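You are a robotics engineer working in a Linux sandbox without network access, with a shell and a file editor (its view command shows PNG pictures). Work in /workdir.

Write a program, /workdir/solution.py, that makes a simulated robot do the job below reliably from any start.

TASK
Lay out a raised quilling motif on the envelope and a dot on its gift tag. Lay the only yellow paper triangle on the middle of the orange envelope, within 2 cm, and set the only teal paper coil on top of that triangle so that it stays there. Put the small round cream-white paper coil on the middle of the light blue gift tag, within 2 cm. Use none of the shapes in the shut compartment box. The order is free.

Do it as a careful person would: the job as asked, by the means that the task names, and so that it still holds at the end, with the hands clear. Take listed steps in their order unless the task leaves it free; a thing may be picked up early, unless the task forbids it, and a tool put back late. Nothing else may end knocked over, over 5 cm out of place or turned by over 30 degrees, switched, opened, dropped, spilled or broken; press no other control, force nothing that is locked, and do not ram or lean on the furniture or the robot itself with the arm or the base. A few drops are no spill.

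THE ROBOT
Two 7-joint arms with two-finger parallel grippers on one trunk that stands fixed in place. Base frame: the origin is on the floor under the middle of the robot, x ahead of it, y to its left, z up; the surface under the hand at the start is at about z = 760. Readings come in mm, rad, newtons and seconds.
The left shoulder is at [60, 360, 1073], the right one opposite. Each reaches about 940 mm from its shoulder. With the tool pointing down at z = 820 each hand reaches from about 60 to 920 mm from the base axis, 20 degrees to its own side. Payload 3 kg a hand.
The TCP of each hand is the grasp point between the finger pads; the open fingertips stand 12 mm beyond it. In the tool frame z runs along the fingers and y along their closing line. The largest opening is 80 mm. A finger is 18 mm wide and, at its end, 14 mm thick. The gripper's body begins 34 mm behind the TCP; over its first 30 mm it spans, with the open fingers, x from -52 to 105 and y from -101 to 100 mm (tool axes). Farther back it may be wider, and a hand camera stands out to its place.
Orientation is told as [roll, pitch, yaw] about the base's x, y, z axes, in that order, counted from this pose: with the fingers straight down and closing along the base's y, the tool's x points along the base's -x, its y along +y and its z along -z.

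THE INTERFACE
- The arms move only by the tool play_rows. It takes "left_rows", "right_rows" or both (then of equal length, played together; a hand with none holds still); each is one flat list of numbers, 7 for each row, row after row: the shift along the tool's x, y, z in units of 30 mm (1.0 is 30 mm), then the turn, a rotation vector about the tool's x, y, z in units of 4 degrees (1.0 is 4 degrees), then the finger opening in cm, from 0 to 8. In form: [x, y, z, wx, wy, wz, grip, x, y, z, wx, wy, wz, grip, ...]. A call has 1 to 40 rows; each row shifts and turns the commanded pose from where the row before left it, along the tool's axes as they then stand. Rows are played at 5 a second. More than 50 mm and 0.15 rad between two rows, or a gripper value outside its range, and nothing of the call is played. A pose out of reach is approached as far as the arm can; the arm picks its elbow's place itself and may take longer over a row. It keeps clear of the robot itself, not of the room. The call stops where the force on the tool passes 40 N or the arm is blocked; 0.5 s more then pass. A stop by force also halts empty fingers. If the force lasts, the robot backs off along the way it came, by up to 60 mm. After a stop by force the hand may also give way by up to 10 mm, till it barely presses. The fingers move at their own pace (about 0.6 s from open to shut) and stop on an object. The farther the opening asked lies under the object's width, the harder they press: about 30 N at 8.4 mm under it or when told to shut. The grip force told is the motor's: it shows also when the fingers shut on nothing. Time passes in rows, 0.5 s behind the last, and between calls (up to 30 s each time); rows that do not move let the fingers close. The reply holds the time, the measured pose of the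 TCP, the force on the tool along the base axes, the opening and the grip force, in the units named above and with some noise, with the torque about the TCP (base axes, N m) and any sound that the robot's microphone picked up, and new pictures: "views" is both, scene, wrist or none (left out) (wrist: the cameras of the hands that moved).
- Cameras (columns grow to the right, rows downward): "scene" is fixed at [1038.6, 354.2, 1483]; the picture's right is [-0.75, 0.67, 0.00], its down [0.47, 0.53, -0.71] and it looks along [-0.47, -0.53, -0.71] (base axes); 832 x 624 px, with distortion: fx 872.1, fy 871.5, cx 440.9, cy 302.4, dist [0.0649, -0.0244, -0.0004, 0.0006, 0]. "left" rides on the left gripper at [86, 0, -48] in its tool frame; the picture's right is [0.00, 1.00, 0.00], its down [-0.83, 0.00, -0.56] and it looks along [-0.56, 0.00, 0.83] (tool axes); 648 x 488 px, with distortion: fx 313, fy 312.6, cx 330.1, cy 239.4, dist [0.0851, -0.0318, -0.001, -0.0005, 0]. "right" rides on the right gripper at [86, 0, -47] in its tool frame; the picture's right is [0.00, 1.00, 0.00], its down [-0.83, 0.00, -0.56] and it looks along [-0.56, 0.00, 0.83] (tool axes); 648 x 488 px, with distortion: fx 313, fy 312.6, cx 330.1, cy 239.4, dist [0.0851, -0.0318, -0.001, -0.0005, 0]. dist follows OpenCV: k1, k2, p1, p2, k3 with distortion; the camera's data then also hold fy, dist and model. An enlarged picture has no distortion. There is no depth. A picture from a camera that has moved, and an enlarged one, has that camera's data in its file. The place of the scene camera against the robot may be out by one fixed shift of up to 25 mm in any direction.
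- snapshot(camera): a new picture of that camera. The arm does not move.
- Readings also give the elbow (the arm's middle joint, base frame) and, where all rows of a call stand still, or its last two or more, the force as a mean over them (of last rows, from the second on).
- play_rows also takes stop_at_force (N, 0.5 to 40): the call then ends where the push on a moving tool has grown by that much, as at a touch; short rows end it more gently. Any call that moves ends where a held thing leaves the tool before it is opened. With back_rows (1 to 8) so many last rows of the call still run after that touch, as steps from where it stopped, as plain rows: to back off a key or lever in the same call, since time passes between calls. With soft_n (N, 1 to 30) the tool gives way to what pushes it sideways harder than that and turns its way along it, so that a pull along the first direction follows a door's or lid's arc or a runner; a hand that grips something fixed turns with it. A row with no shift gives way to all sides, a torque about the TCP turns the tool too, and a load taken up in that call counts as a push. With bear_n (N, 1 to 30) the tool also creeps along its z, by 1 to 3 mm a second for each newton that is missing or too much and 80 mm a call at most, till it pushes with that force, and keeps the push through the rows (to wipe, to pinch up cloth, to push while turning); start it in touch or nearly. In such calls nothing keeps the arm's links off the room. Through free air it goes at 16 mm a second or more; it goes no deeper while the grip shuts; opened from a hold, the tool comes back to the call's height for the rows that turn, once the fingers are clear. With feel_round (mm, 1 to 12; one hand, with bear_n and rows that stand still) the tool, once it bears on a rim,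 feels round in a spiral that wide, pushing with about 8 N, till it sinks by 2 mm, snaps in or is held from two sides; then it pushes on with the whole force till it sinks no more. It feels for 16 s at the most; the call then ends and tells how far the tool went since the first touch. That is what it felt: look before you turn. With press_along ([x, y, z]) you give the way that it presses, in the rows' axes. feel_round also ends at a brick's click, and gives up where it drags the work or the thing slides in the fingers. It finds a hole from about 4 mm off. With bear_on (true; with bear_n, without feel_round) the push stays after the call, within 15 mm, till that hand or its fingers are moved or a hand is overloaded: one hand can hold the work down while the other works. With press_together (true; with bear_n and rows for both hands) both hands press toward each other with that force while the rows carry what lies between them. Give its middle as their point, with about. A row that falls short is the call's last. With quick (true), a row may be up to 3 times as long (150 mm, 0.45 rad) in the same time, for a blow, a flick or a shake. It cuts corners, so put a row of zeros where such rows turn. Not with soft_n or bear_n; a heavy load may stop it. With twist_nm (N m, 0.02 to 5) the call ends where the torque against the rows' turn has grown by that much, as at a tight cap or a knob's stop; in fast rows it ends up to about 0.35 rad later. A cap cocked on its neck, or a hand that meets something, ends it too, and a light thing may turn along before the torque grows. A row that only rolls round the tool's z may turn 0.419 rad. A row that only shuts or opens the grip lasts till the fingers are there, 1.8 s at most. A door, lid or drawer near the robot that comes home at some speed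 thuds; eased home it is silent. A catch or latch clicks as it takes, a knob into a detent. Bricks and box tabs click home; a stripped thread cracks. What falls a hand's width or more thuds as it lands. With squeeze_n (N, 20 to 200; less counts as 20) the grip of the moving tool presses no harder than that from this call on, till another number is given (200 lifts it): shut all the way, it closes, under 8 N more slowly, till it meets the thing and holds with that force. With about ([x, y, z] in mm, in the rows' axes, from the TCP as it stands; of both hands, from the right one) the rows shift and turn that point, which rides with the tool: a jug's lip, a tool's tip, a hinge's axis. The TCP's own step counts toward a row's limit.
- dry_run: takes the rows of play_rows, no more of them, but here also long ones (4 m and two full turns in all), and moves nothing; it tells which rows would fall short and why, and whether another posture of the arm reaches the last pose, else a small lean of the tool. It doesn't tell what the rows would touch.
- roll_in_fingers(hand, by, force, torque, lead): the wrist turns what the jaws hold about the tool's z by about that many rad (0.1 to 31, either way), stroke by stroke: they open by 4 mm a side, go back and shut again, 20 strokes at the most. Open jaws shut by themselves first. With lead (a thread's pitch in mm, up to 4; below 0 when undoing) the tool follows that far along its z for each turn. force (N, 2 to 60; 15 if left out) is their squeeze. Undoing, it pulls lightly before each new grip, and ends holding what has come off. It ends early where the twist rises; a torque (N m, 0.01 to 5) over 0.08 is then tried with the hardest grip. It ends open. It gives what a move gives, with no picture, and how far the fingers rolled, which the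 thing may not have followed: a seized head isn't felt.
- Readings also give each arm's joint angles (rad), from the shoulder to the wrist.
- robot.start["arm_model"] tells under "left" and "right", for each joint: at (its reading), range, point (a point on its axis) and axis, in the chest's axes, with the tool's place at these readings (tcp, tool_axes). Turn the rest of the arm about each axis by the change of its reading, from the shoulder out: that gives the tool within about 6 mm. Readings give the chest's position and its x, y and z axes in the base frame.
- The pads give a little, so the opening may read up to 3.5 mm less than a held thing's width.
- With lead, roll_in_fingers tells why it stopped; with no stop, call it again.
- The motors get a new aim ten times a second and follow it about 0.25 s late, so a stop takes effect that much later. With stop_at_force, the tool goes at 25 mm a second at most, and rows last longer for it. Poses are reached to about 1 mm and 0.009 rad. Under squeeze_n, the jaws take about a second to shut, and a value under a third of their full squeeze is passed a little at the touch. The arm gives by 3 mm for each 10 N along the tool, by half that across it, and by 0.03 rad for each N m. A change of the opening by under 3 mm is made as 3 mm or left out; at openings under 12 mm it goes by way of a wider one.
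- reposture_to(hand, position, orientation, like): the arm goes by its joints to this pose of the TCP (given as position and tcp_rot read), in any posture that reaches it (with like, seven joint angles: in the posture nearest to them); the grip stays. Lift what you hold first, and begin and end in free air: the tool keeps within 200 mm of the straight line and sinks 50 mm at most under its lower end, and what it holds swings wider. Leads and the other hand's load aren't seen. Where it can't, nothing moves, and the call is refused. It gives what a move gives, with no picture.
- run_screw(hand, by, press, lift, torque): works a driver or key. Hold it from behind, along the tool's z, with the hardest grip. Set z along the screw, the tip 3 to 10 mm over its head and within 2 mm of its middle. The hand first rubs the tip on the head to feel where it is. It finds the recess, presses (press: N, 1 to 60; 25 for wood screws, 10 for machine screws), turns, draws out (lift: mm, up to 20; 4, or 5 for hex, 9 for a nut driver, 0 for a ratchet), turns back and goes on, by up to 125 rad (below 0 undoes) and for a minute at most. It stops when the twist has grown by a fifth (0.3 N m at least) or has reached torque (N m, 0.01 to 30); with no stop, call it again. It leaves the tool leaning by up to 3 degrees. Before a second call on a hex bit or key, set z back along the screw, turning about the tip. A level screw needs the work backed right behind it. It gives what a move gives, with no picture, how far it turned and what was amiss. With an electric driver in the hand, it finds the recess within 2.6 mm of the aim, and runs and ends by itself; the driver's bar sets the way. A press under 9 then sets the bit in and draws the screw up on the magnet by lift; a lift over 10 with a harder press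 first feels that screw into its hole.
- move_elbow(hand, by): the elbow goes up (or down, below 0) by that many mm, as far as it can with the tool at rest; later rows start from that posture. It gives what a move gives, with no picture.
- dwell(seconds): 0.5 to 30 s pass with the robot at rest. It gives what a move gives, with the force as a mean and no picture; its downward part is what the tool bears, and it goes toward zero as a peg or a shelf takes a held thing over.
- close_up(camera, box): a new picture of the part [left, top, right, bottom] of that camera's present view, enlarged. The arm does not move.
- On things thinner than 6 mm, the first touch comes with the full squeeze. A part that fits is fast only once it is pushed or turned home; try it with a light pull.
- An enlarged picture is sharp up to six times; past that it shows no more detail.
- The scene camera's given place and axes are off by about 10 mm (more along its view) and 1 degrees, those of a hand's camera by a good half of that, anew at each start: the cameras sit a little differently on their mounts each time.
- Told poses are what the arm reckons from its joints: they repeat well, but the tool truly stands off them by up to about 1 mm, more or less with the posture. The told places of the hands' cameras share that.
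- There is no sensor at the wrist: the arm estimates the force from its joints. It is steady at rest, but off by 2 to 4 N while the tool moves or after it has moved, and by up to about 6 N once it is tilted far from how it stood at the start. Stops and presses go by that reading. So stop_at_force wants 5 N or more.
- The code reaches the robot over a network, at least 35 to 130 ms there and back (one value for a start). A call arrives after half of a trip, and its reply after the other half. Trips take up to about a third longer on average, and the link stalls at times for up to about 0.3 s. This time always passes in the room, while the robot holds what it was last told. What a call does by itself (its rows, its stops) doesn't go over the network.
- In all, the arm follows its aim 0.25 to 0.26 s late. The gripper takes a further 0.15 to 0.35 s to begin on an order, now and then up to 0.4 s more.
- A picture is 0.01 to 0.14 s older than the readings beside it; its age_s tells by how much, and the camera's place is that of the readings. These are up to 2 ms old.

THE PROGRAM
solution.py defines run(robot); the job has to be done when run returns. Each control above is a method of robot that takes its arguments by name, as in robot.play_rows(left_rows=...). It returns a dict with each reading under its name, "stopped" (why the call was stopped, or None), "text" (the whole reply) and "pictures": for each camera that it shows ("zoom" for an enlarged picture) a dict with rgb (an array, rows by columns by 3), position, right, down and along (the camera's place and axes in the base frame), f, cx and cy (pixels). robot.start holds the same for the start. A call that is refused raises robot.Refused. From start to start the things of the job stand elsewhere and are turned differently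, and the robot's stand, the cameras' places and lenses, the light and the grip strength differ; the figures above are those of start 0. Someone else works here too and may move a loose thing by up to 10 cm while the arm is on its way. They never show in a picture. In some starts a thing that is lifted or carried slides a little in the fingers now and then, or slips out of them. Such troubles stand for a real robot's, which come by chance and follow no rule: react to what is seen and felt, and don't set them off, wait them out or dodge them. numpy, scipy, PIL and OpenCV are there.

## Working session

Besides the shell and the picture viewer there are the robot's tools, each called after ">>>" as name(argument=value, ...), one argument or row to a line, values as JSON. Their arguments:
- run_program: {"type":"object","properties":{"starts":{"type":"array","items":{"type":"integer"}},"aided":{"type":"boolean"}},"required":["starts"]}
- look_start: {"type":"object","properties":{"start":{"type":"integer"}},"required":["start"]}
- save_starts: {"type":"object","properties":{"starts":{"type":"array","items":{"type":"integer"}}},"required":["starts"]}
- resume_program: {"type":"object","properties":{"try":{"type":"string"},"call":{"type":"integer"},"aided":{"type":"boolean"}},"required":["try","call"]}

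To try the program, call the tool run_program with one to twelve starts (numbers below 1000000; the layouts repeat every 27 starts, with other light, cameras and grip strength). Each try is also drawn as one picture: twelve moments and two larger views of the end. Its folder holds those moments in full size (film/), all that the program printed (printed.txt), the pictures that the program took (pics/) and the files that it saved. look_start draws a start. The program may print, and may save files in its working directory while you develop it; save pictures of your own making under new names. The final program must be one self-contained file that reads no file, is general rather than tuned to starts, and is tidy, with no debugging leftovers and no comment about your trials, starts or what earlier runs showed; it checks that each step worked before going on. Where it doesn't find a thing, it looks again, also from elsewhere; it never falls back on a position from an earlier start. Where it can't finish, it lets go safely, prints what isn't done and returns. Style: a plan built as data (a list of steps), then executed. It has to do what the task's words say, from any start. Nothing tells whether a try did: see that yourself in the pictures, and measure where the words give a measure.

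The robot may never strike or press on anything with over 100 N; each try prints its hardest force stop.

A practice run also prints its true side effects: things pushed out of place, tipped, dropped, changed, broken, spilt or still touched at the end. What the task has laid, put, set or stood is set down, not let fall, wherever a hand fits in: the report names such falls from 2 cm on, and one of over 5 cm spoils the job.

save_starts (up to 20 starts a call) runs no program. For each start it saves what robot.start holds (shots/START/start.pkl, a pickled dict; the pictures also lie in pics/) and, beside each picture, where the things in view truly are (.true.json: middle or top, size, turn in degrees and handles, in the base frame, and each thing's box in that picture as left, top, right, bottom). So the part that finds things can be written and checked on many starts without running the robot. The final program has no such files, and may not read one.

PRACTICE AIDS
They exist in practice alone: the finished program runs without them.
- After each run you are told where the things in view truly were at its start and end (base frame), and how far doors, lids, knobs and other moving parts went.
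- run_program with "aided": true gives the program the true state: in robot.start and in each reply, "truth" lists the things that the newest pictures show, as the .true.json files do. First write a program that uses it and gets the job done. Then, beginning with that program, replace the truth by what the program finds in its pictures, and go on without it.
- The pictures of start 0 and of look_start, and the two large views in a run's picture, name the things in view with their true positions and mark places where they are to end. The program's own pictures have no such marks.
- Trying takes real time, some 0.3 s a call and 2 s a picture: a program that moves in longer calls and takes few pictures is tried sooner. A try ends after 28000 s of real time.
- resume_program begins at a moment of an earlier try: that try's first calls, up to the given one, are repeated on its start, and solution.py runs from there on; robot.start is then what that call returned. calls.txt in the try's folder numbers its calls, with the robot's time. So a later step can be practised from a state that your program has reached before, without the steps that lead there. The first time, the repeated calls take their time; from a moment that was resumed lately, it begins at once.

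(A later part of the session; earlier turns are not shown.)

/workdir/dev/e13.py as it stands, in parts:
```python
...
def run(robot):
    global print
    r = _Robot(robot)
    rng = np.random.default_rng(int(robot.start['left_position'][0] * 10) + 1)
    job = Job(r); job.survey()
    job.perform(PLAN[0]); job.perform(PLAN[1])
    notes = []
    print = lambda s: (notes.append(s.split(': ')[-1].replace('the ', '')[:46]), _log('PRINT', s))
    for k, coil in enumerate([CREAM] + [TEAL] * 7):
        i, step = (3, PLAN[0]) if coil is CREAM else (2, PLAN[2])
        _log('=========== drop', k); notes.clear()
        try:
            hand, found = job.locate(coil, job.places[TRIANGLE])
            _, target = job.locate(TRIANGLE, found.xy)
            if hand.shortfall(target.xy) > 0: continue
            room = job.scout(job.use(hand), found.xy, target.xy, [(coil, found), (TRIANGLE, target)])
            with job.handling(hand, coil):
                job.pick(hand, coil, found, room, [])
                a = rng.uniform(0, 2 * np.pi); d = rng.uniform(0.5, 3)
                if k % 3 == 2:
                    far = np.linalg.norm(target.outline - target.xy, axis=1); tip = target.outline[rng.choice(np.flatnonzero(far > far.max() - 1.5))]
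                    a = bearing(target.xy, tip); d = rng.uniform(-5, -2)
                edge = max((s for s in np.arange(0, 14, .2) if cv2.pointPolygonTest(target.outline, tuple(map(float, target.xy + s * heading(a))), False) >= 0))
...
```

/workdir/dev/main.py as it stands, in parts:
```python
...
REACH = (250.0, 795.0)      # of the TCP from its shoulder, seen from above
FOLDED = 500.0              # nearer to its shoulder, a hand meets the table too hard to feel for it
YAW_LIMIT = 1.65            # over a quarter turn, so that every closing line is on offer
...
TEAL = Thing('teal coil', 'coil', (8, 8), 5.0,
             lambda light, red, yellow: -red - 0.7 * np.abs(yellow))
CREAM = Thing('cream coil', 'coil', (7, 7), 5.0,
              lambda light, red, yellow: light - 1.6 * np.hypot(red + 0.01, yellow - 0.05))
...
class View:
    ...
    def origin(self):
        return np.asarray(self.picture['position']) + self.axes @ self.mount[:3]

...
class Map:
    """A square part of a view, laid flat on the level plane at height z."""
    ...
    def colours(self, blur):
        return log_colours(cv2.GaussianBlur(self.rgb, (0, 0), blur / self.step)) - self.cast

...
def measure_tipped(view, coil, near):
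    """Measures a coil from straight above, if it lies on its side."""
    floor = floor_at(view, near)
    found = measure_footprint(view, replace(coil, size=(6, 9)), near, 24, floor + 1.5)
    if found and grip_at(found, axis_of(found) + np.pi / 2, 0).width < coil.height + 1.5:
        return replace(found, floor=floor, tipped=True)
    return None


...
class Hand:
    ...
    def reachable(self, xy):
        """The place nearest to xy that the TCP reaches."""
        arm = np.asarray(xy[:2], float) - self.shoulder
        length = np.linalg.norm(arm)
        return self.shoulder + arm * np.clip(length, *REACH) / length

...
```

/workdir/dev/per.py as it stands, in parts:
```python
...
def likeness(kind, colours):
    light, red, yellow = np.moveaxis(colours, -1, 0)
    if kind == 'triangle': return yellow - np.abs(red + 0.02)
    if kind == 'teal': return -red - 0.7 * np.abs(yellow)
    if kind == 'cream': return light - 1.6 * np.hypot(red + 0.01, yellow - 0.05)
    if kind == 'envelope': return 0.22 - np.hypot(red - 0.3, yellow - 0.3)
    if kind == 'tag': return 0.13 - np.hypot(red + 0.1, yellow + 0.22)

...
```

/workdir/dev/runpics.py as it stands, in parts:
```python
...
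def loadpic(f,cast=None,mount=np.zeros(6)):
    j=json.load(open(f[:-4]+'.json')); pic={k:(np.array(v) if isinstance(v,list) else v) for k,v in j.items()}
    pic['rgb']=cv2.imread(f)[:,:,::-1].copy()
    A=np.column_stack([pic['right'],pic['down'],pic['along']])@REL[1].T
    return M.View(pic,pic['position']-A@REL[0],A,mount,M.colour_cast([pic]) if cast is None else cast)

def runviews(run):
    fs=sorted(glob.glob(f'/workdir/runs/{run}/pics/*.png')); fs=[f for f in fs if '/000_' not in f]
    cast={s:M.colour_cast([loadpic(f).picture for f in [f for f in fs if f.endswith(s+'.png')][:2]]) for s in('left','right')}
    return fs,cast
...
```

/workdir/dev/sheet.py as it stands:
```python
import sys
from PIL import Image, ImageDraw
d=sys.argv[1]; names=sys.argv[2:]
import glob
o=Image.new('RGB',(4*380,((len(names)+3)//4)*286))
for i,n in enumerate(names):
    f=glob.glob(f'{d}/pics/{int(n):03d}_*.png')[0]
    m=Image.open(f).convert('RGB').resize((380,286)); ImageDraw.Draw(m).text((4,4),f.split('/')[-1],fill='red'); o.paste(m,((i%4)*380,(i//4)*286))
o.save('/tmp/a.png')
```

>>> run_program(
  starts=[309,0,8,17],
  aided=true,
)

```text
start 309: the program crashed; ended at 154 s after 87 calls; force stops 0; side effects: none; picture: runs/049_start309/film.png
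truly, at the start (base frame, mm): quilled triangle middle [501.0, 205.0, 762.0], turned 119.0 degrees; gift envelope middle [650.0, 50.0, 760.0], turned -91.0 degrees; quilled coil middle [497.0, 288.0, 762.0], turned -30.0 degrees; quilled coil middle [428.0, -88.0, 762.0], turned 129.0 degrees; gift tag middle [605.0, -180.0, 760.0], turned 94.0 degrees; craft glue tip cap middle [620.0, -250.0, 767.0], turned -90.0 degrees; orange envelope flap middle [649.0, -34.0, 760.0], turned to -0.0 degrees (shut 0.0, open 178.0); craft glue bottle middle [578.0, -15.0, 772.0], turned -20.0 degrees; orange envelope end middle [649.0, -24.0, 761.0], turned to -0.6 degrees (shut 0.0, open 70.0); quilled triangle middle [621.0, 193.0, 762.0], turned -90.0 degrees; gift tag middle [690.0, -350.0, 760.0], turned -82.0 degrees; craft glue nozzle middle [593.0, 28.0, 772.0], turned -20.0 degrees; quilled triangle middle [750.0, 0.0, 763.0], turned -90.0 degrees; orange envelope end middle [651.0, 124.0, 760.0], turned to 0.1 degrees (shut 0.0, open 70.0); quilled triangle middle [743.0, 26.0, 762.0], turned -90.0 degrees; quilled triangle middle [703.0, 66.0, 762.0], turned -90.0 degrees
truly, at the end (base frame, mm): quilled triangle middle [649.0, 49.0, 764.0], turned 157.0 degrees; gift envelope middle [650.0, 50.0, 760.0], turned -91.0 degrees; quilled coil middle [497.0, 288.0, 762.0], turned -30.0 degrees; quilled coil middle [604.0, -181.0, 763.0], turned 130.0 degrees; gift tag middle [605.0, -180.0, 760.0], turned 95.0 degrees; craft glue nozzle middle [593.0, 28.0, 772.0], turned -20.0 degrees; craft glue bottle middle [578.0, -15.0, 772.0], turned -20.0 degrees; orange envelope end middle [649.0, -24.0, 761.0], turned to -0.6 degrees (shut 0.0, open 70.0); quilled triangle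 middle [703.0, 66.0, 762.0], turned -90.0 degrees; orange envelope end middle [651.0, 124.0, 760.0], turned to 0.1 degrees (shut 0.0, open 70.0); orange envelope flap middle [649.0, -34.0, 760.0], turned to -0.0 degrees (shut 0.0, open 178.0); quilled triangle middle [723.0, 96.0, 762.0], turned -90.0 degrees; quilled triangle middle [743.0, 26.0, 762.0], turned -90.0 degrees; quilled triangle middle [744.0, 78.0, 762.0], turned -90.0 degrees; quilled triangle middle [753.0, 55.0, 762.0], turned -90.0 degrees; quilled triangle middle [750.0, 0.0, 763.0], turned -90.0 degrees
truly, parts that move: orange envelope flap turns from 0 (shut) to 178 (open) degrees: -0 at the start, -0 to -0 on the way, -0 at the end; orange envelope end turns from 0 (shut) to 70 (open) degrees: -0.6 at the start, -1.1 to -0.5 on the way, -0.6 at the end; orange envelope end turns from 0 (shut) to 70 (open) degrees: 0.1 at the start, 0 to 0.1 on the way, 0.1 at the end; green envelope end turns from 0 (shut) to 70 (open) degrees: 0.1 at the start, 0.1 to 0.1 on the way, 0.1 at the end; orange envelope end turns from 0 (shut) to 70 (open) degrees: 0.1 at the start, -0.6 to 0.1 on the way, 0.1 at the end; tweezer leg turns from 0 (shut) to 6 (open) degrees: -0 at the start, -0 to -0 on the way, -0 at the end; green envelope end turns from 0 (shut) to 70 (open) degrees: 0.1 at the start, 0.1 to 0.1 on the way, 0.1 at the end; green envelope end turns from 0 (shut) to 70 (open) degrees: -0.6 at the start, -0.6 to -0.6 on the way, -0.6 at the end
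Traceback (most recent call last):
  File "solution.py", line 1111, in run
    _log('=========== drop', k); notes.clear()
    ~~~~^^^^^^^^^^^^^^^^^^^^^^^
  File "solution.py", line 1040, in _log
    def _log(*a): print(*a, file=_LOG, flush=True)
                  ~~~~~^^^^^^^^^^^^^^^^^^^^^^^^^^^
TypeError: run.<locals>.<lambda>() got an unexpected keyword argument 'file'

start 0: the program crashed; ended at 170 s after 96 calls; force stops 0; side effects: none; picture: runs/049_start0/film.png
truly, at the start (base frame, mm): quilled triangle middle [614.0, 137.0, 762.0], turned -5.0 degrees; gift envelope middle [750.0, 0.0, 760.0], turned -91.0 degrees; quilled coil middle [641.0, 157.0, 762.0], turned -110.0 degrees; quilled coil middle [570.0, -100.0, 762.0], turned -90.0 degrees; gift tag middle [803.0, -181.0, 760.0], turned 131.0 degrees; tweezer leg middle [714.0, 394.0, 765.0], turned to -0.0 degrees (shut 0.0, open 6.0); quilled triangle middle [721.0, 143.0, 762.0], turned -90.0 degrees; craft tweezers middle [720.0, 394.0, 765.0], turned -78.0 degrees; craft glue bottle middle [678.0, -65.0, 772.0], turned -20.0 degrees; craft glue tip cap middle [720.0, -300.0, 767.0], turned -90.0 degrees; quilled triangle middle [823.0, 367.0, 766.0], turned -90.0 degrees; orange envelope end middle [751.0, 74.0, 760.0], turned to 0.1 degrees (shut 0.0, open 70.0); quilled triangle middle [825.0, 394.0, 766.0], turned -90.0 degrees; quilled triangle middle [848.0, 365.0, 766.0], turned -90.0 degrees; craft glue nozzle middle [693.0, -22.0, 772.0], turned -20.0 degrees; quilled triangle middle [825.0, 431.0, 766.0], turned -90.0 degrees
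truly, at the end (base frame, mm): quilled triangle middle [753.0, -2.0, 764.0], turned -23.0 degrees; gift envelope middle [750.0, 0.0, 760.0], turned -91.0 degrees; quilled coil middle [641.0, 157.0, 762.0], turned -110.0 degrees; quilled coil middle [803.0, -181.0, 763.0], turned -90.0 degrees; gift tag middle [803.0, -181.0, 760.0], turned 131.0 degrees; craft glue nozzle middle [693.0, -22.0, 772.0], turned -20.0 degrees; craft glue bottle middle [678.0, -65.0, 772.0], turned -20.0 degrees; orange envelope end middle [749.0, -74.0, 761.0], turned to -0.6 degrees (shut 0.0, open 70.0); orange envelope end middle [751.0, 74.0, 760.0], turned to 0.1 degrees (shut 0.0, open 70.0); quilled triangle middle [803.0, 16.0, 762.0], turned -90.0 degrees; quilled triangle middle [823.0, 46.0, 762.0], turned -90.0 degrees; quilled triangle middle [843.0, -24.0, 762.0], turned -90.0 degrees; quilled triangle middle [844.0, 28.0, 762.0], turned -90.0 degrees; quilled triangle middle [853.0, 5.0, 762.0], turned -90.0 degrees; quilled triangle middle [850.0, -50.0, 763.0], turned -90.0 degrees; quilled triangle middle [721.0, 143.0, 762.0], turned -90.0 degrees
truly, parts that move: tweezer leg turns from 0 (shut) to 6 (open) degrees: -0 at the start, -0 to -0 on the way, -0 at the end; orange envelope end turns from 0 (shut) to 70 (open) degrees: 0.1 at the start, -0.6 to 0.1 on the way, -0.6 at the end; green envelope end turns from 0 (shut) to 70 (open) degrees: 0.1 at the start, 0.1 to 0.1 on the way, 0.1 at the end; orange envelope end turns from 0 (shut) to 70 (open) degrees: -0.6 at the start, -0.6 to -0.6 on the way, -0.6 at the end; orange envelope end turns from 0 (shut) to 70 (open) degrees: 0.1 at the start, 0 to 0.1 on the way, 0.1 at the end; orange envelope flap turns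 from 0 (shut) to 178 (open) degrees: -0 at the start, -0 to -0 on the way, -0 at the end; orange envelope end turns from 0 (shut) to 70 (open) degrees: -1.1 at the start, -1.1 to -0.5 on the way, -0.6 at the end
Traceback (most recent call last):
  File "solution.py", line 1111, in run
    _log('=========== drop', k); notes.clear()
    ~~~~^^^^^^^^^^^^^^^^^^^^^^^
  File "solution.py", line 1040, in _log
    def _log(*a): print(*a, file=_LOG, flush=True)
                  ~~~~~^^^^^^^^^^^^^^^^^^^^^^^^^^^
TypeError: run.<locals>.<lambda>() got an unexpected keyword argument 'file'

start 8: the program crashed; ended at 196 s after 115 calls; force stops 0; side effects: none; picture: runs/049_start8/film.png
truly, at the start (base frame, mm): quilled triangle middle [591.0, 129.0, 762.0], turned -43.0 degrees; gift envelope middle [700.0, 0.0, 760.0], turned -91.0 degrees; quilled coil middle [561.0, 276.0, 762.0], turned 33.0 degrees; quilled coil middle [394.0, -180.0, 762.0], turned -64.0 degrees; gift tag middle [800.0, -210.0, 760.0], turned -153.0 degrees; craft glue bottle middle [628.0, -65.0, 772.0], turned -20.0 degrees; craft glue tip cap middle [670.0, -300.0, 767.0], turned -90.0 degrees; craft glue nozzle middle [643.0, -22.0, 772.0], turned -20.0 degrees; orange envelope flap middle [699.0, -84.0, 760.0], turned to -0.0 degrees (shut 0.0, open 178.0); orange envelope end middle [699.0, -74.0, 761.0], turned to -0.6 degrees (shut 0.0, open 70.0); quilled triangle middle [671.0, 143.0, 762.0], turned -90.0 degrees; gift tag middle [740.0, -400.0, 760.0], turned -82.0 degrees; quilled triangle middle [800.0, -50.0, 763.0], turned -90.0 degrees; quilled triangle middle [753.0, 16.0, 762.0], turned -90.0 degrees; orange envelope end middle [701.0, 74.0, 760.0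], turned to 0.1 degrees (shut 0.0, open 70.0); quilled triangle middle [793.0, -24.0, 762.0], turned -90.0 degrees
truly, at the end (base frame, mm): quilled triangle middle [702.0, -1.0, 764.0], turned -23.0 degrees; gift envelope middle [700.0, 0.0, 760.0], turned -91.0 degrees; quilled coil middle [561.0, 276.0, 762.0], turned 33.0 degrees; quilled coil middle [801.0, -209.0, 763.0], turned -66.0 degrees; gift tag middle [800.0, -210.0, 760.0], turned -153.0 degrees; craft glue nozzle middle [643.0, -22.0, 772.0], turned -20.0 degrees; craft glue bottle middle [628.0, -65.0, 772.0], turned -20.0 degrees; orange envelope end middle [700.0, -74.0, 761.0], turned to -0.6 degrees (shut 0.0, open 70.0); orange envelope end middle [701.0, 74.0, 760.0], turned to 0.1 degrees (shut 0.0, open 70.0); quilled triangle middle [753.0, 16.0, 762.0], turned -90.0 degrees; orange envelope flap middle [699.0, -84.0, 760.0], turned to -0.0 degrees (shut 0.0, open 178.0); quilled triangle middle [773.0, 46.0, 762.0], turned -90.0 degrees; quilled triangle middle [793.0, -24.0, 762.0], turned -90.0 degrees; quilled triangle middle [794.0, 28.0, 762.0], turned -90.0 degrees; quilled triangle middle [803.0, 5.0, 762.0], turned -90.0 degrees; quilled triangle middle [800.0, -50.0, 763.0], turned -90.0 degrees
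truly, parts that move: orange envelope flap turns from 0 (shut) to 178 (open) degrees: -0 at the start, -0 to -0 on the way, -0 at the end; orange envelope end turns from 0 (shut) to 70 (open) degrees: -0.6 at the start, -0.7 to -0.6 on the way, -0.7 at the end; orange envelope end turns from 0 (shut) to 70 (open) degrees: 0.1 at the start, 0 to 0.1 on the way, 0.1 at the end; orange envelope end turns from 0 (shut) to 70 (open) degrees: 0.1 at the start, -0.6 to 0.1 on the way, -0.6 at the end; tweezer leg turns from 0 (shut) to 6 (open) degrees: -0 at the start, -0 to -0 on the way, -0 at the end; green envelope end turns from 0 (shut) to 70 (open) degrees: -0.6 at the start, -0.6 to -0.6 on the way, -0.6 at the end; orange envelope end turns from 0 (shut) to 70 (open) degrees: -1.1 at the start, -1.1 to -0.5 on the way, -0.6 at the end; compartment box lid turns from 0 (shut) to 115 (open) degrees: -0 at the start, -0 to -0 on the way, -0 at the end
Setback: the yellow triangle slipped out of the fingers.
Traceback (most recent call last):
  File "solution.py", line 1111, in run
    _log('=========== drop', k); notes.clear()
    ~~~~^^^^^^^^^^^^^^^^^^^^^^^
  File "solution.py", line 1040, in _log
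    def _log(*a): print(*a, file=_LOG, flush=True)
                  ~~~~~^^^^^^^^^^^^^^^^^^^^^^^^^^^
TypeError: run.<locals>.<lambda>() got an unexpected keyword argument 'file'

start 17: the program crashed; ended at 158 s after 89 calls; force stops 0; side effects: none; picture: runs/049_start17/film.png
truly, at the start (base frame, mm): quilled triangle middle [427.0, 109.0, 762.0], turned -28.0 degrees; gift envelope middle [700.0, 50.0, 760.0], turned -91.0 degrees; quilled coil middle [565.0, 74.0, 762.0], turned -15.0 degrees; quilled coil middle [494.0, -72.0, 762.0], turned 142.0 degrees; gift tag middle [649.0, -168.0, 760.0], turned -130.0 degrees; craft glue tip cap middle [670.0, -250.0, 767.0], turned -90.0 degrees; quilled triangle middle [671.0, 193.0, 762.0], turned -90.0 degrees; gift tag middle [740.0, -350.0, 760.0], turned -82.0 degrees; craft glue nozzle middle [643.0, 28.0, 772.0], turned -20.0 degrees; orange envelope end middle [701.0, 124.0, 760.0], turned to 0.1 degrees (shut 0.0, open 70.0); craft glue bottle middle [628.0, -15.0, 772.0], turned -20.0 degrees; orange envelope flap middle [699.0, -34.0, 760.0], turned to -0.0 degrees (shut 0.0, open 178.0); orange envelope end middle [699.0, -24.0, 761.0], turned to -0.6 degrees (shut 0.0, open 70.0); quilled triangle middle [753.0, 66.0, 762.0], turned -90.0 degrees; quilled triangle middle [774.0, 95.0, 762.0], turned -90.0 degrees; quilled triangle middle [794.0, 78.0, 762.0], turned -90.0 degrees
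truly, at the end (base frame, mm): quilled triangle middle [701.0, 48.0, 764.0], turned -25.0 degrees; gift envelope middle [700.0, 50.0, 760.0], turned -91.0 degrees; quilled coil middle [565.0, 74.0, 762.0], turned -15.0 degrees; quilled coil middle [650.0, -170.0, 763.0], turned 140.0 degrees; gift tag middle [649.0, -168.0, 760.0], turned -130.0 degrees; craft glue nozzle middle [643.0, 28.0, 772.0], turned -20.0 degrees; craft glue bottle middle [628.0, -15.0, 772.0], turned -20.0 degrees; orange envelope end middle [699.0, -24.0, 761.0], turned to -0.6 degrees (shut 0.0, open 70.0); orange envelope end middle [701.0, 124.0, 760.0], turned to 0.1 degrees (shut 0.0, open 70.0); quilled triangle middle [753.0, 66.0, 762.0], turned -90.0 degrees; orange envelope flap middle [699.0, -34.0, 760.0], turned to -0.0 degrees (shut 0.0, open 178.0); quilled triangle middle [774.0, 95.0, 762.0], turned -90.0 degrees; quilled triangle middle [793.0, 26.0, 762.0], turned -90.0 degrees; quilled triangle middle [794.0, 78.0, 762.0], turned -90.0 degrees; quilled triangle middle [803.0, 55.0, 762.0], turned -90.0 degrees; quilled triangle middle [800.0, 0.0, 763.0], turned -90.0 degrees
truly, parts that move: orange envelope end turns from 0 (shut) to 70 (open) degrees: 0.1 at the start, 0 to 0.1 on the way, 0.1 at the end; orange envelope flap turns from 0 (shut) to 178 (open) degrees: -0 at the start, -0 to -0 on the way, -0 at the end; orange envelope end turns from 0 (shut) to 70 (open) degrees: -0.6 at the start, -1.1 to -0.5 on the way, -0.6 at the end; green envelope end turns from 0 (shut) to 70 (open) degrees: 0.1 at the start, 0.1 to 0.1 on the way, 0.1 at the end; green envelope end turns from 0 (shut) to 70 (open) degrees: 0.1 at the start, 0.1 to 0.1 on the way, 0.1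 at the end; orange envelope end turns from 0 (shut) to 70 (open) degrees: 0.1 at the start, -0.6 to 0.1 on the way, -0.6 at the end; green envelope end turns from 0 (shut) to 70 (open) degrees: -0.6 at the start, -0.6 to -0.6 on the way, -0.6 at the end; tweezer leg turns from 0 (shut) to 6 (open) degrees: -0 at the start, -0 to -0 on the way, -0 at the end
Traceback (most recent call last):
  File "solution.py", line 1111, in run
    _log('=========== drop', k); notes.clear()
    ~~~~^^^^^^^^^^^^^^^^^^^^^^^
  File "solution.py", line 1040, in _log
    def _log(*a): print(*a, file=_LOG, flush=True)
                  ~~~~~^^^^^^^^^^^^^^^^^^^^^^^^^^^
TypeError: run.<locals>.<lambda>() got an unexpected keyword argument 'file'
```

```bash
cd /workdir && sed -i "s/^def _log(\*a): print(/_print = print\ndef _log(*a): _print(/" dev/shim.py && sed -i '/^_print = print$/d' dev/e13.py && cat dev/main.py dev/shim.py dev/e13.py > solution.py && grep -n "_print" solution.py | cut -c1-80
```

```text
1039:np.set_printoptions(precision=1, suppress=True, linewidth=200)
1040:_print = print
1041:def _log(*a): _print(*a, file=_LOG, flush=True)
1136:        _print(head, f"=> tilt {t['tilt']} z {t['centre'][2]:.0f} off {dist
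```

>>> run_program(
  starts=[309,0,17],
  aided=true,
)

```text
start 309: the program ran to its end; ended at 224 s after 125 calls; force stops 0; side effects: none; picture: runs/050_start309/film.png
truly, at the start (base frame, mm): quilled triangle middle [501.0, 205.0, 762.0], turned 119.0 degrees; gift envelope middle [650.0, 50.0, 760.0], turned -91.0 degrees; quilled coil middle [497.0, 288.0, 762.0], turned -30.0 degrees; quilled coil middle [428.0, -88.0, 762.0], turned 129.0 degrees; gift tag middle [605.0, -180.0, 760.0], turned 94.0 degrees; craft glue tip cap middle [620.0, -250.0, 767.0], turned -90.0 degrees; orange envelope flap middle [649.0, -34.0, 760.0], turned to -0.0 degrees (shut 0.0, open 178.0); craft glue bottle middle [578.0, -15.0, 772.0], turned -20.0 degrees; orange envelope end middle [649.0, -24.0, 761.0], turned to -0.6 degrees (shut 0.0, open 70.0); quilled triangle middle [621.0, 193.0, 762.0], turned -90.0 degrees; gift tag middle [690.0, -350.0, 760.0], turned -82.0 degrees; craft glue nozzle middle [593.0, 28.0, 772.0], turned -20.0 degrees; quilled triangle middle [750.0, 0.0, 763.0], turned -90.0 degrees; orange envelope end middle [651.0, 124.0, 760.0], turned to 0.1 degrees (shut 0.0, open 70.0); quilled triangle middle [743.0, 26.0, 762.0], turned -90.0 degrees; quilled triangle middle [703.0, 66.0, 762.0], turned -90.0 degrees
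truly, at the end (base frame, mm): quilled triangle middle [647.0, 50.0, 764.0], turned 157.0 degrees; gift envelope middle [650.0, 50.0, 760.0], turned -91.0 degrees; quilled coil middle [497.0, 288.0, 762.0], turned -30.0 degrees; quilled coil middle [604.0, -181.0, 763.0], turned 130.0 degrees; gift tag middle [605.0, -180.0, 760.0], turned 95.0 degrees; green envelope end middle [596.0, -529.0, 760.0], turned to 0.1 degrees (shut 0.0, open 70.0); gift envelope middle [670.0, -525.0, 760.0], turned 3.0 degrees; craft glue tip cap middle [620.0, -250.0, 767.0], turned -90.0 degrees; gift tag middle [690.0, -350.0, 760.0], turned -82.0 degrees; green envelope end middle [744.0, -521.0, 761.0], turned to -0.6 degrees (shut 0.0, open 70.0); quilled triangle middle [621.0, 193.0, 762.0], turned -90.0 degrees; compartment box middle [772.0, 495.0, 772.0], turned -90.0 degrees
truly, parts that move: orange envelope flap turns from 0 (shut) to 178 (open) degrees: -0 at the start, -0 to -0 on the way, -0 at the end; orange envelope end turns from 0 (shut) to 70 (open) degrees: -0.6 at the start, -1.1 to -0.5 on the way, -0.6 at the end; orange envelope end turns from 0 (shut) to 70 (open) degrees: 0.1 at the start, 0 to 0.1 on the way, 0.1 at the end; green envelope end turns from 0 (shut) to 70 (open) degrees: 0.1 at the start, 0.1 to 0.1 on the way, 0.1 at the end; orange envelope end turns from 0 (shut) to 70 (open) degrees: 0.1 at the start, -0.6 to 0.1 on the way, 0.1 at the end; tweezer leg turns from 0 (shut) to 6 (open) degrees: -0 at the start, -0 to -0 on the way, -0 at the end; green envelope end turns from 0 (shut) to 70 (open) degrees: 0.1 at the start, 0.1 to 0.1 on the way, 0.1 at the end; green envelope end turns from 0 (shut) to 70 (open) degrees: -0.6 at the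 start, -0.6 to -0.6 on the way, -0.6 at the end

start 0: the program ran to its end; ended at 214 s after 128 calls; force stops 0; side effects: none; picture: runs/050_start0/film.png
truly, at the start (base frame, mm): quilled triangle middle [614.0, 137.0, 762.0], turned -5.0 degrees; gift envelope middle [750.0, 0.0, 760.0], turned -91.0 degrees; quilled coil middle [641.0, 157.0, 762.0], turned -110.0 degrees; quilled coil middle [570.0, -100.0, 762.0], turned -90.0 degrees; gift tag middle [803.0, -181.0, 760.0], turned 131.0 degrees; tweezer leg middle [714.0, 394.0, 765.0], turned to -0.0 degrees (shut 0.0, open 6.0); quilled triangle middle [721.0, 143.0, 762.0], turned -90.0 degrees; craft tweezers middle [720.0, 394.0, 765.0], turned -78.0 degrees; craft glue bottle middle [678.0, -65.0, 772.0], turned -20.0 degrees; craft glue tip cap middle [720.0, -300.0, 767.0], turned -90.0 degrees; quilled triangle middle [823.0, 367.0, 766.0], turned -90.0 degrees; orange envelope end middle [751.0, 74.0, 760.0], turned to 0.1 degrees (shut 0.0, open 70.0); quilled triangle middle [825.0, 394.0, 766.0], turned -90.0 degrees; quilled triangle middle [848.0, 365.0, 766.0], turned -90.0 degrees; craft glue nozzle middle [693.0, -22.0, 772.0], turned -20.0 degrees; quilled triangle middle [825.0, 431.0, 766.0], turned -90.0 degrees
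truly, at the end (base frame, mm): quilled triangle middle [751.0, -1.0, 764.0], turned -23.0 degrees; gift envelope middle [750.0, 0.0, 760.0], turned -91.0 degrees; quilled coil middle [641.0, 157.0, 762.0], turned -110.0 degrees; quilled coil middle [803.0, -182.0, 763.0], turned -90.0 degrees; gift tag middle [803.0, -181.0, 760.0], turned 131.0 degrees; green envelope end middle [696.0, -579.0, 760.0], turned to 0.1 degrees (shut 0.0, open 70.0); craft glue tip cap middle [720.0, -300.0, 767.0], turned -90.0 degrees; gift envelope middle [770.0, -575.0, 760.0], turned 3.0 degrees; gift tag middle [790.0, -400.0, 760.0], turned -82.0 degrees
truly, parts that move: tweezer leg turns from 0 (shut) to 6 (open) degrees: -0 at the start, -0 to -0 on the way, -0 at the end; orange envelope end turns from 0 (shut) to 70 (open) degrees: 0.1 at the start, -0.6 to 0.1 on the way, -0.6 at the end; green envelope end turns from 0 (shut) to 70 (open) degrees: 0.1 at the start, 0.1 to 0.1 on the way, 0.1 at the end; orange envelope end turns from 0 (shut) to 70 (open) degrees: -0.6 at the start, -1.1 to -0.5 on the way, -0.6 at the end; orange envelope end turns from 0 (shut) to 70 (open) degrees: 0.1 at the start, 0 to 0.1 on the way, 0.1 at the end; orange envelope flap turns from 0 (shut) to 178 (open) degrees: -0 at the start, -0 to -0 on the way, -0 at the end

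start 17: the program ran to its end; ended at 212 s after 124 calls; force stops 0; side effects: none; picture: runs/050_start17/film.png
truly, at the start (base frame, mm): quilled triangle middle [427.0, 109.0, 762.0], turned -28.0 degrees; gift envelope middle [700.0, 50.0, 760.0], turned -91.0 degrees; quilled coil middle [565.0, 74.0, 762.0], turned -15.0 degrees; quilled coil middle [494.0, -72.0, 762.0], turned 142.0 degrees; gift tag middle [649.0, -168.0, 760.0], turned -130.0 degrees; craft glue tip cap middle [670.0, -250.0, 767.0], turned -90.0 degrees; quilled triangle middle [671.0, 193.0, 762.0], turned -90.0 degrees; gift tag middle [740.0, -350.0, 760.0], turned -82.0 degrees; craft glue nozzle middle [643.0, 28.0, 772.0], turned -20.0 degrees; orange envelope end middle [701.0, 124.0, 760.0], turned to 0.1 degrees (shut 0.0, open 70.0); craft glue bottle middle [628.0, -15.0, 772.0], turned -20.0 degrees; orange envelope flap middle [699.0, -34.0, 760.0], turned to -0.0 degrees (shut 0.0, open 178.0); orange envelope end middle [699.0, -24.0, 761.0], turned to -0.6 degrees (shut 0.0, open 70.0); quilled triangle middle [753.0, 66.0, 762.0], turned -90.0 degrees; quilled triangle middle [774.0, 95.0, 762.0], turned -90.0 degrees; quilled triangle middle [794.0, 78.0, 762.0], turned -90.0 degrees
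truly, at the end (base frame, mm): quilled triangle middle [701.0, 47.0, 764.0], turned -25.0 degrees; gift envelope middle [700.0, 50.0, 760.0], turned -91.0 degrees; quilled coil middle [565.0, 74.0, 762.0], turned -15.0 degrees; quilled coil middle [649.0, -169.0, 763.0], turned 140.0 degrees; gift tag middle [649.0, -168.0, 760.0], turned -130.0 degrees; green envelope end middle [646.0, -529.0, 760.0], turned to 0.1 degrees (shut 0.0, open 70.0); gift envelope middle [720.0, -525.0, 760.0], turned 3.0 degrees; craft glue tip cap middle [670.0, -250.0, 767.0], turned -90.0 degrees; gift tag middle [740.0, -350.0, 760.0], turned -82.0 degrees; quilled triangle middle [671.0, 193.0, 762.0], turned -90.0 degrees; green envelope end middle [794.0, -521.0, 761.0], turned to -0.6 degrees (shut 0.0, open 70.0)
truly, parts that move: orange envelope end turns from 0 (shut) to 70 (open) degrees: 0.1 at the start, 0 to 0.1 on the way, 0.1 at the end; orange envelope flap turns from 0 (shut) to 178 (open) degrees: -0 at the start, -0 to -0 on the way, -0 at the end; orange envelope end turns from 0 (shut) to 70 (open) degrees: -0.6 at the start, -1.1 to -0.5 on the way, -0.6 at the end; green envelope end turns from 0 (shut) to 70 (open) degrees: 0.1 at the start, 0.1 to 0.1 on the way, 0.1 at the end; green envelope end turns from 0 (shut) to 70 (open) degrees: 0.1 at the start, 0.1 to 0.1 on the way, 0.1 at the end; orange envelope end turns from 0 (shut) to 70 (open) degrees: 0.1 at the start, -0.6 to 0.1 on the way, -0.6 at the end; green envelope end turns from 0 (shut) to 70 (open) degrees: -0.6 at the start, -0.6 to -0.6 on the way, -0.6 at the end; tweezer leg turns from 0 (shut) to 6 (open) degrees: -0 at the start, -0 to -0 on the way, -0 at the end
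```

```bash
cd /workdir && sed -i 's/hand.shortfall(target.xy) > 0: continue/hand.shortfall(target.xy) > 2: continue/' dev/e13.py && cat dev/main.py dev/shim.py dev/e13.py > solution.py; grep -A3 "drop 1" runs/050_start0/log.txt | cut -c1-150; grep -c "drop" runs/050_start0/log.txt
```

```text
=========== drop 1
    #98 right [ 449.4 -449.8  999. ] yaw -0.00 w 18.2 0.0 F [0.4 0.8 1. ]  t 172.8
    #99 left [681.  163.1 834.4] yaw -0.00 w 23.7 0.1 F [-1.8  1.8  0.1]  t 176.5
    #100 close_up left
8
```

>>> run_program(
  starts=[0],
  aided=true,
)

```text
start 0: the program ran to its end; ended at 587 s after 295 calls; force stops 0; side effects: cream coil tipped; picture: runs/051_start0/film.png
truly, at the start (base frame, mm): quilled triangle middle [614.0, 137.0, 762.0], turned -5.0 degrees; gift envelope middle [750.0, 0.0, 760.0], turned -91.0 degrees; quilled coil middle [641.0, 157.0, 762.0], turned -110.0 degrees; quilled coil middle [570.0, -100.0, 762.0], turned -90.0 degrees; gift tag middle [803.0, -181.0, 760.0], turned 131.0 degrees; tweezer leg middle [714.0, 394.0, 765.0], turned to -0.0 degrees (shut 0.0, open 6.0); quilled triangle middle [721.0, 143.0, 762.0], turned -90.0 degrees; craft tweezers middle [720.0, 394.0, 765.0], turned -78.0 degrees; craft glue bottle middle [678.0, -65.0, 772.0], turned -20.0 degrees; craft glue tip cap middle [720.0, -300.0, 767.0], turned -90.0 degrees; quilled triangle middle [823.0, 367.0, 766.0], turned -90.0 degrees; orange envelope end middle [751.0, 74.0, 760.0], turned to 0.1 degrees (shut 0.0, open 70.0); quilled triangle middle [825.0, 394.0, 766.0], turned -90.0 degrees; quilled triangle middle [848.0, 365.0, 766.0], turned -90.0 degrees; craft glue nozzle middle [693.0, -22.0, 772.0], turned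 -20.0 degrees; quilled triangle middle [825.0, 431.0, 766.0], turned -90.0 degrees
truly, at the end (base frame, mm): quilled triangle middle [753.0, -1.0, 764.0], turned -23.0 degrees; gift envelope middle [750.0, 0.0, 760.0], turned -91.0 degrees; quilled coil middle [641.0, 157.0, 762.0], turned -110.0 degrees; quilled coil middle [761.0, 9.0, 765.0], turned -45.0 degrees; gift tag middle [804.0, -181.0, 760.0], turned 131.0 degrees; tweezer leg middle [714.0, 394.0, 765.0], turned to -0.0 degrees (shut 0.0, open 6.0); craft tweezers middle [720.0, 394.0, 765.0], turned -78.0 degrees; green envelope end middle [696.0, -579.0, 760.0], turned to 0.1 degrees (shut 0.0, open 70.0); craft glue tip cap middle [720.0, -300.0, 767.0], turned -90.0 degrees; gift tag middle [790.0, -400.0, 760.0], turned -82.0 degrees; gift envelope middle [770.0, -575.0, 760.0], turned 3.0 degrees; pen cap middle [778.0, 598.0, 765.0], turned -16.0 degrees
truly, parts that move: tweezer leg turns from 0 (shut) to 6 (open) degrees: -0 at the start, -0 to -0 on the way, -0 at the end; orange envelope end turns from 0 (shut) to 70 (open) degrees: 0.1 at the start, -0.6 to 0.1 on the way, 0.1 at the end; green envelope end turns from 0 (shut) to 70 (open) degrees: 0.1 at the start, 0.1 to 0.1 on the way, 0.1 at the end; orange envelope end turns from 0 (shut) to 70 (open) degrees: -0.6 at the start, -1.1 to -0.5 on the way, -0.6 at the end; orange envelope end turns from 0 (shut) to 70 (open) degrees: 0.1 at the start, 0 to 0.1 on the way, 0.1 at the end; orange envelope flap turns from 0 (shut) to 178 (open) degrees: -0 at the start, -0 to -0 on the way, -0 at the end; green envelope end turns from 0 (shut) to 70 (open) degrees: -0.6 at the start, -0.6 to -0.6 on the way, -0.6 at the end; green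 envelope flap turns from 0 (shut) to 178 (open) degrees: -0 at the start, -0 to -0 on the way, -0 at the end
0 crea d 2.1 tilt 90 z 765 dist 13 => tilt 90 z 765 off 195 tri 0 calls 180 FAILED ['cream coil is nowhere to be seen.', 'right hand does not reach [395. 355. 835.].', 'cream coil is nowhere to be seen.']
```

```bash
cd /workdir && sed -n '/drop 0/,$p' runs/051_start0/log.txt | grep -v "^    #" | cut -c1-170 | sed -n 8,45p; ls runs/051_start0/pics | grep png | sed -n 36,52p | tr '\n' ' '; sed -n '/drop 0/,$p' runs/051_start0/log.txt | grep -B6 "does not reach" | cut -c1-170 | head -12
```

```text
locate [ yellow triangle [ 803.7 -180.3]] => [right S([752.2   0.2],761.0)]
choose_grip [view cream coil S([ 803.7 -180.3],760.0) []] => [0.00 0]
measure [view cream coil [ 803.7 -180.3] 24 760.00] => S([ 804.3 -180.2],760.0)
pick [ right cream coil S([ 803.7 -180.3],760.0)  []] => None
route [ 804.5 -180.7] [([778.0, -74.0], True), ([751.0, 33.0], True)]
      * cream [804.0, -181.0, 763.0] -> [803.0, -181.0, 773.0] yaw -90.0 tilt 0
      * cream [803.0, -181.0, 773.0] -> [776.0, -74.0, 773.0] yaw -90.0 tilt 0
      * cream [776.0, -74.0, 773.0] -> [750.0, 33.0, 773.0] yaw -90.0 tilt 0
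      * cream [750.0, 33.0, 774.0] -> [758.0, 5.0, 774.0] yaw -90.0 tilt 0
      * cream [758.0, 5.0, 774.0] -> [761.0, 9.0, 765.0] yaw -45.0 tilt 90
measure [view yellow triangle [752.2   0.2] 30 761.00] => S([751.5  -0.1],761.0)
examine [view yellow triangle [752.2   0.2] 30] => S([751.5  -0.1],761.0)
locate [ yellow triangle [749.9   0.6]] => [left S([751.5  -0.1],761.0)]
locate [ orange envelope [751.5  -0.1]] => [left S([750.3  -0.3],760.0)]
fault [ yellow triangle] => None
fault [ cream coil] => it has not been set down there
measure [view cream coil [758.7   5.3] 30 761.00] => None
examine [view cream coil [758.7   5.3] 30] => None
measure_tipped [view cream coil [758.7   5.3]] => None
measure [view cream coil [758.7   5.3] 24 761.00] => None
examine [view cream coil [758.7   5.3] 24] => None
rough_places [view cream coil] => [[1.35 [763.2   9.8]]]
measure [view cream coil [763.2   9.8] 30 761.00] => None
examine [view cream coil [763.2   9.8] 30] => None
measure_tipped [view cream coil [763.2   9.8]] => None
measure [view cream coil [763.2   9.8] 24 761.00] => None
examine [view cream coil [763.2   9.8] 24] => None
rough_places [view cream coil] => [[4.05 [ 361.6 -359.5]] [4.42 [ 348.7 -333.2]] [4.64 [348.2  60.2]]]
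measure [view cream coil [ 361.6 -359.5] 30 760.00] => None
examine [view cream coil [ 361.6 -359.5] 30] => None
measure [view cream coil [ 348.7 -333.2] 30 760.00] => None
examine [view cream coil [ 348.7 -333.2] 30] => None
rough_places [view cream coil] => [[1.84 [765.5  13. ]] [2.39 [ 819.2 -614.5]]]
measure [view cream coil [ 819.2 -614.5] 30 760.00] => None
examine [view cream coil [ 819.2 -614.5] 30] => None
rough_places [view cream coil] => [[1.73 [766.6  10.1]]]
rough_places [view cream coil] => []
rough_places [view cream coil] => [[1.69 [766.6   4.4]] [4.45 [818.8 491.1]]]
122_right.png 125_right.png 128_zoom.png 146_zoom.png 148_left.png 152_zoom.png 154_zoom.png 158_right.png 160_zoom.png 162_zoom.png 164_right.png 167_zoom.png 169_zoom.png 171_right.png 173_zoom.png 177_right.png 181_left.png     #219 snapshot left
rough_places [view cream coil] => [[4.54 [359.5 354.9]]]
    #220 left [ 450.7  450.3 1000.8] yaw -0.00 w 23.9 0.1 F [-0.6  0.  -1.2]  t 415.7
    #221 right [395.8 324.9 842.8] yaw -0.00 w 20.2 0.0 F [-0.7  0.6  1.2]  t 421.8
    #222 right [395.8 324.9 842.4] yaw -0.00 w 20.2 0.0 F [-0.7  0.6  1.2]  t 422.6
    #223 right [395.8 324.9 842.5] yaw -0.00 w 20.2 0.1 F [-0.7  0.7  1.2]  t 423.3
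locate [ cream coil [ 803.  -180.9]] RAISED Setback('the right hand does not reach [395. 355. 835.]')
carry_out [ cream coil []] RAISED Setback('the right hand does not reach [395. 355. 835.]')
PRINT Setback: the right hand does not reach [395. 355. 835.].
```

```bash
cd /workdir && python3 dev/sheet.py runs/051_start0 152 154 160 162 && cat > /tmp/t3.py <<'E'
import sys; sys.path.insert(0,'/workdir/dev')
from runpics import *
fs,cast=runviews('051_start0')
def centre(v,z):
    p=v.picture; d=np.array(p['along'])+np.array(p['right'])*(p['rgb'].shape[1]/2-p['cx'])/p['f']+np.array(p['down'])*(p['rgb'].shape[0]/2-p['cy'])/p['f']
    return (v.origin+d*(z-v.origin[2])/d[2])[:2]
v=loadpic('/workdir/runs/051_start0/pics/162_zoom.png',cast['right']); c=np.array([761,9.])
flat=M.Map(v,c,18,.15,765,True); col=flat.colours(.25); sc=M.CREAM.likeness(*col)
print(np.median(sc),sc.max())
ims=[flat.rgb[:,:,::-1].astype(np.uint8)]+[cv2.applyColorMap(np.clip(a*255,0,255).astype(np.uint8),cv2.COLORMAP_JET) for a in ((sc-np.median(sc))/1.2,(col[0]-np.median(col[0]))+.5,np.hypot(col[1]+.01,col[2]-.05)*2)]
a=cv2.imread('/tmp/a.png'); b=np.hstack([cv2.resize(i,(380,380)) for i in ims]); cv2.imwrite('/tmp/a.png',np.vstack([a,b]))
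E
cd dev && python3 /tmp/t3.py
```

```text
4.6440897 5.449527
```

View /tmp/a.png

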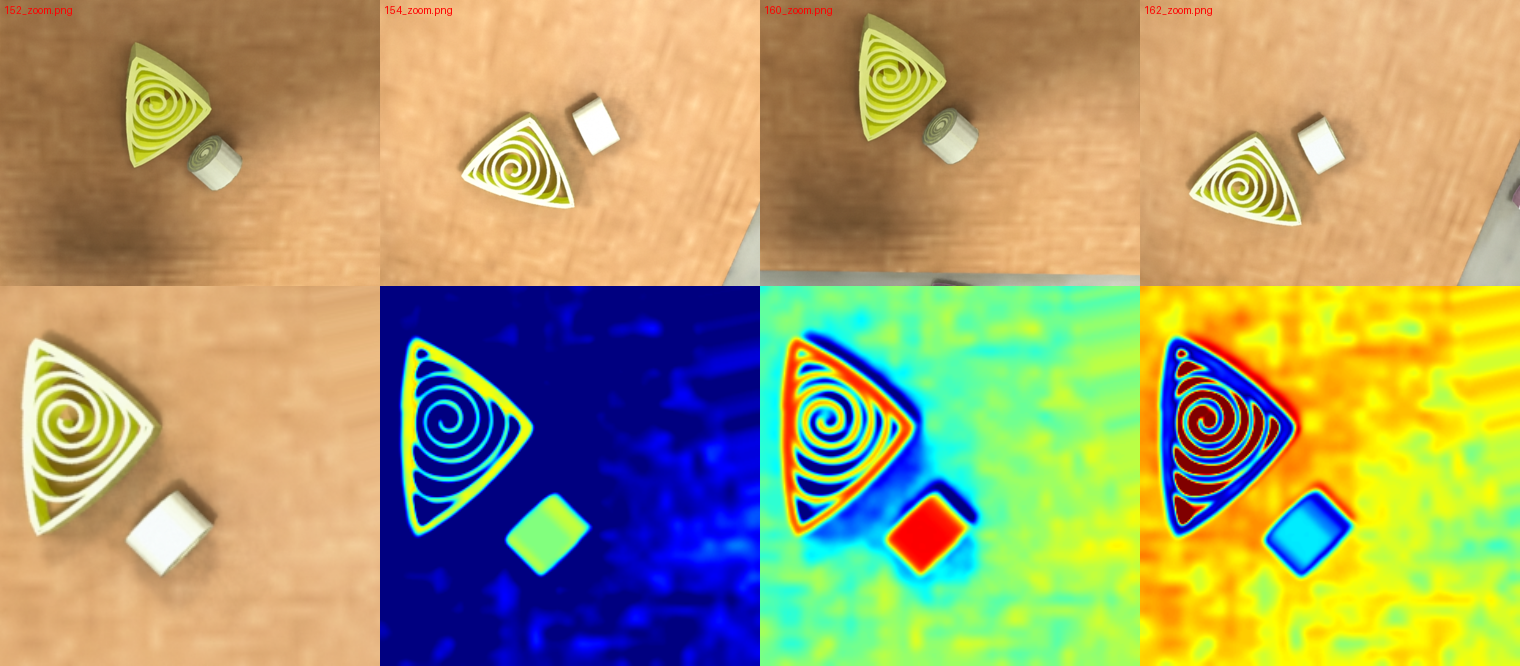

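```bash
cd /workdir && python3 - <<'E'
s=open('dev/main.py').read()
def rep(a,b):
    global s
    assert s.count(a)==1,(s.count(a),a)
    s=s.replace(a,b)
rep("replace(coil, size=(6, 9)), near, 24, floor + 1.5)","replace(coil, size=(6, 9)), near, 12, floor + 1.5)")
rep("FOLDED = 500.0 ","ACROSS = 580.0              # the TCP goes no farther sideways from its shoulder\nFOLDED = 500.0 ")
rep("""- self.shoulder
        length""","""- self.shoulder
        arm[1] = np.clip(arm[1], -ACROSS, ACROSS)
        length""")
open('dev/main.py','w').write(s)
s=open('dev/e13.py').read()
s=s.replace("enumerate([CREAM] + [TEAL] * 7)","enumerate([TEAL] * 8)")
open('dev/e13.py','w').write(s)
E
cat dev/main.py dev/shim.py dev/e13.py > solution.py
```

```text
(no output)
```

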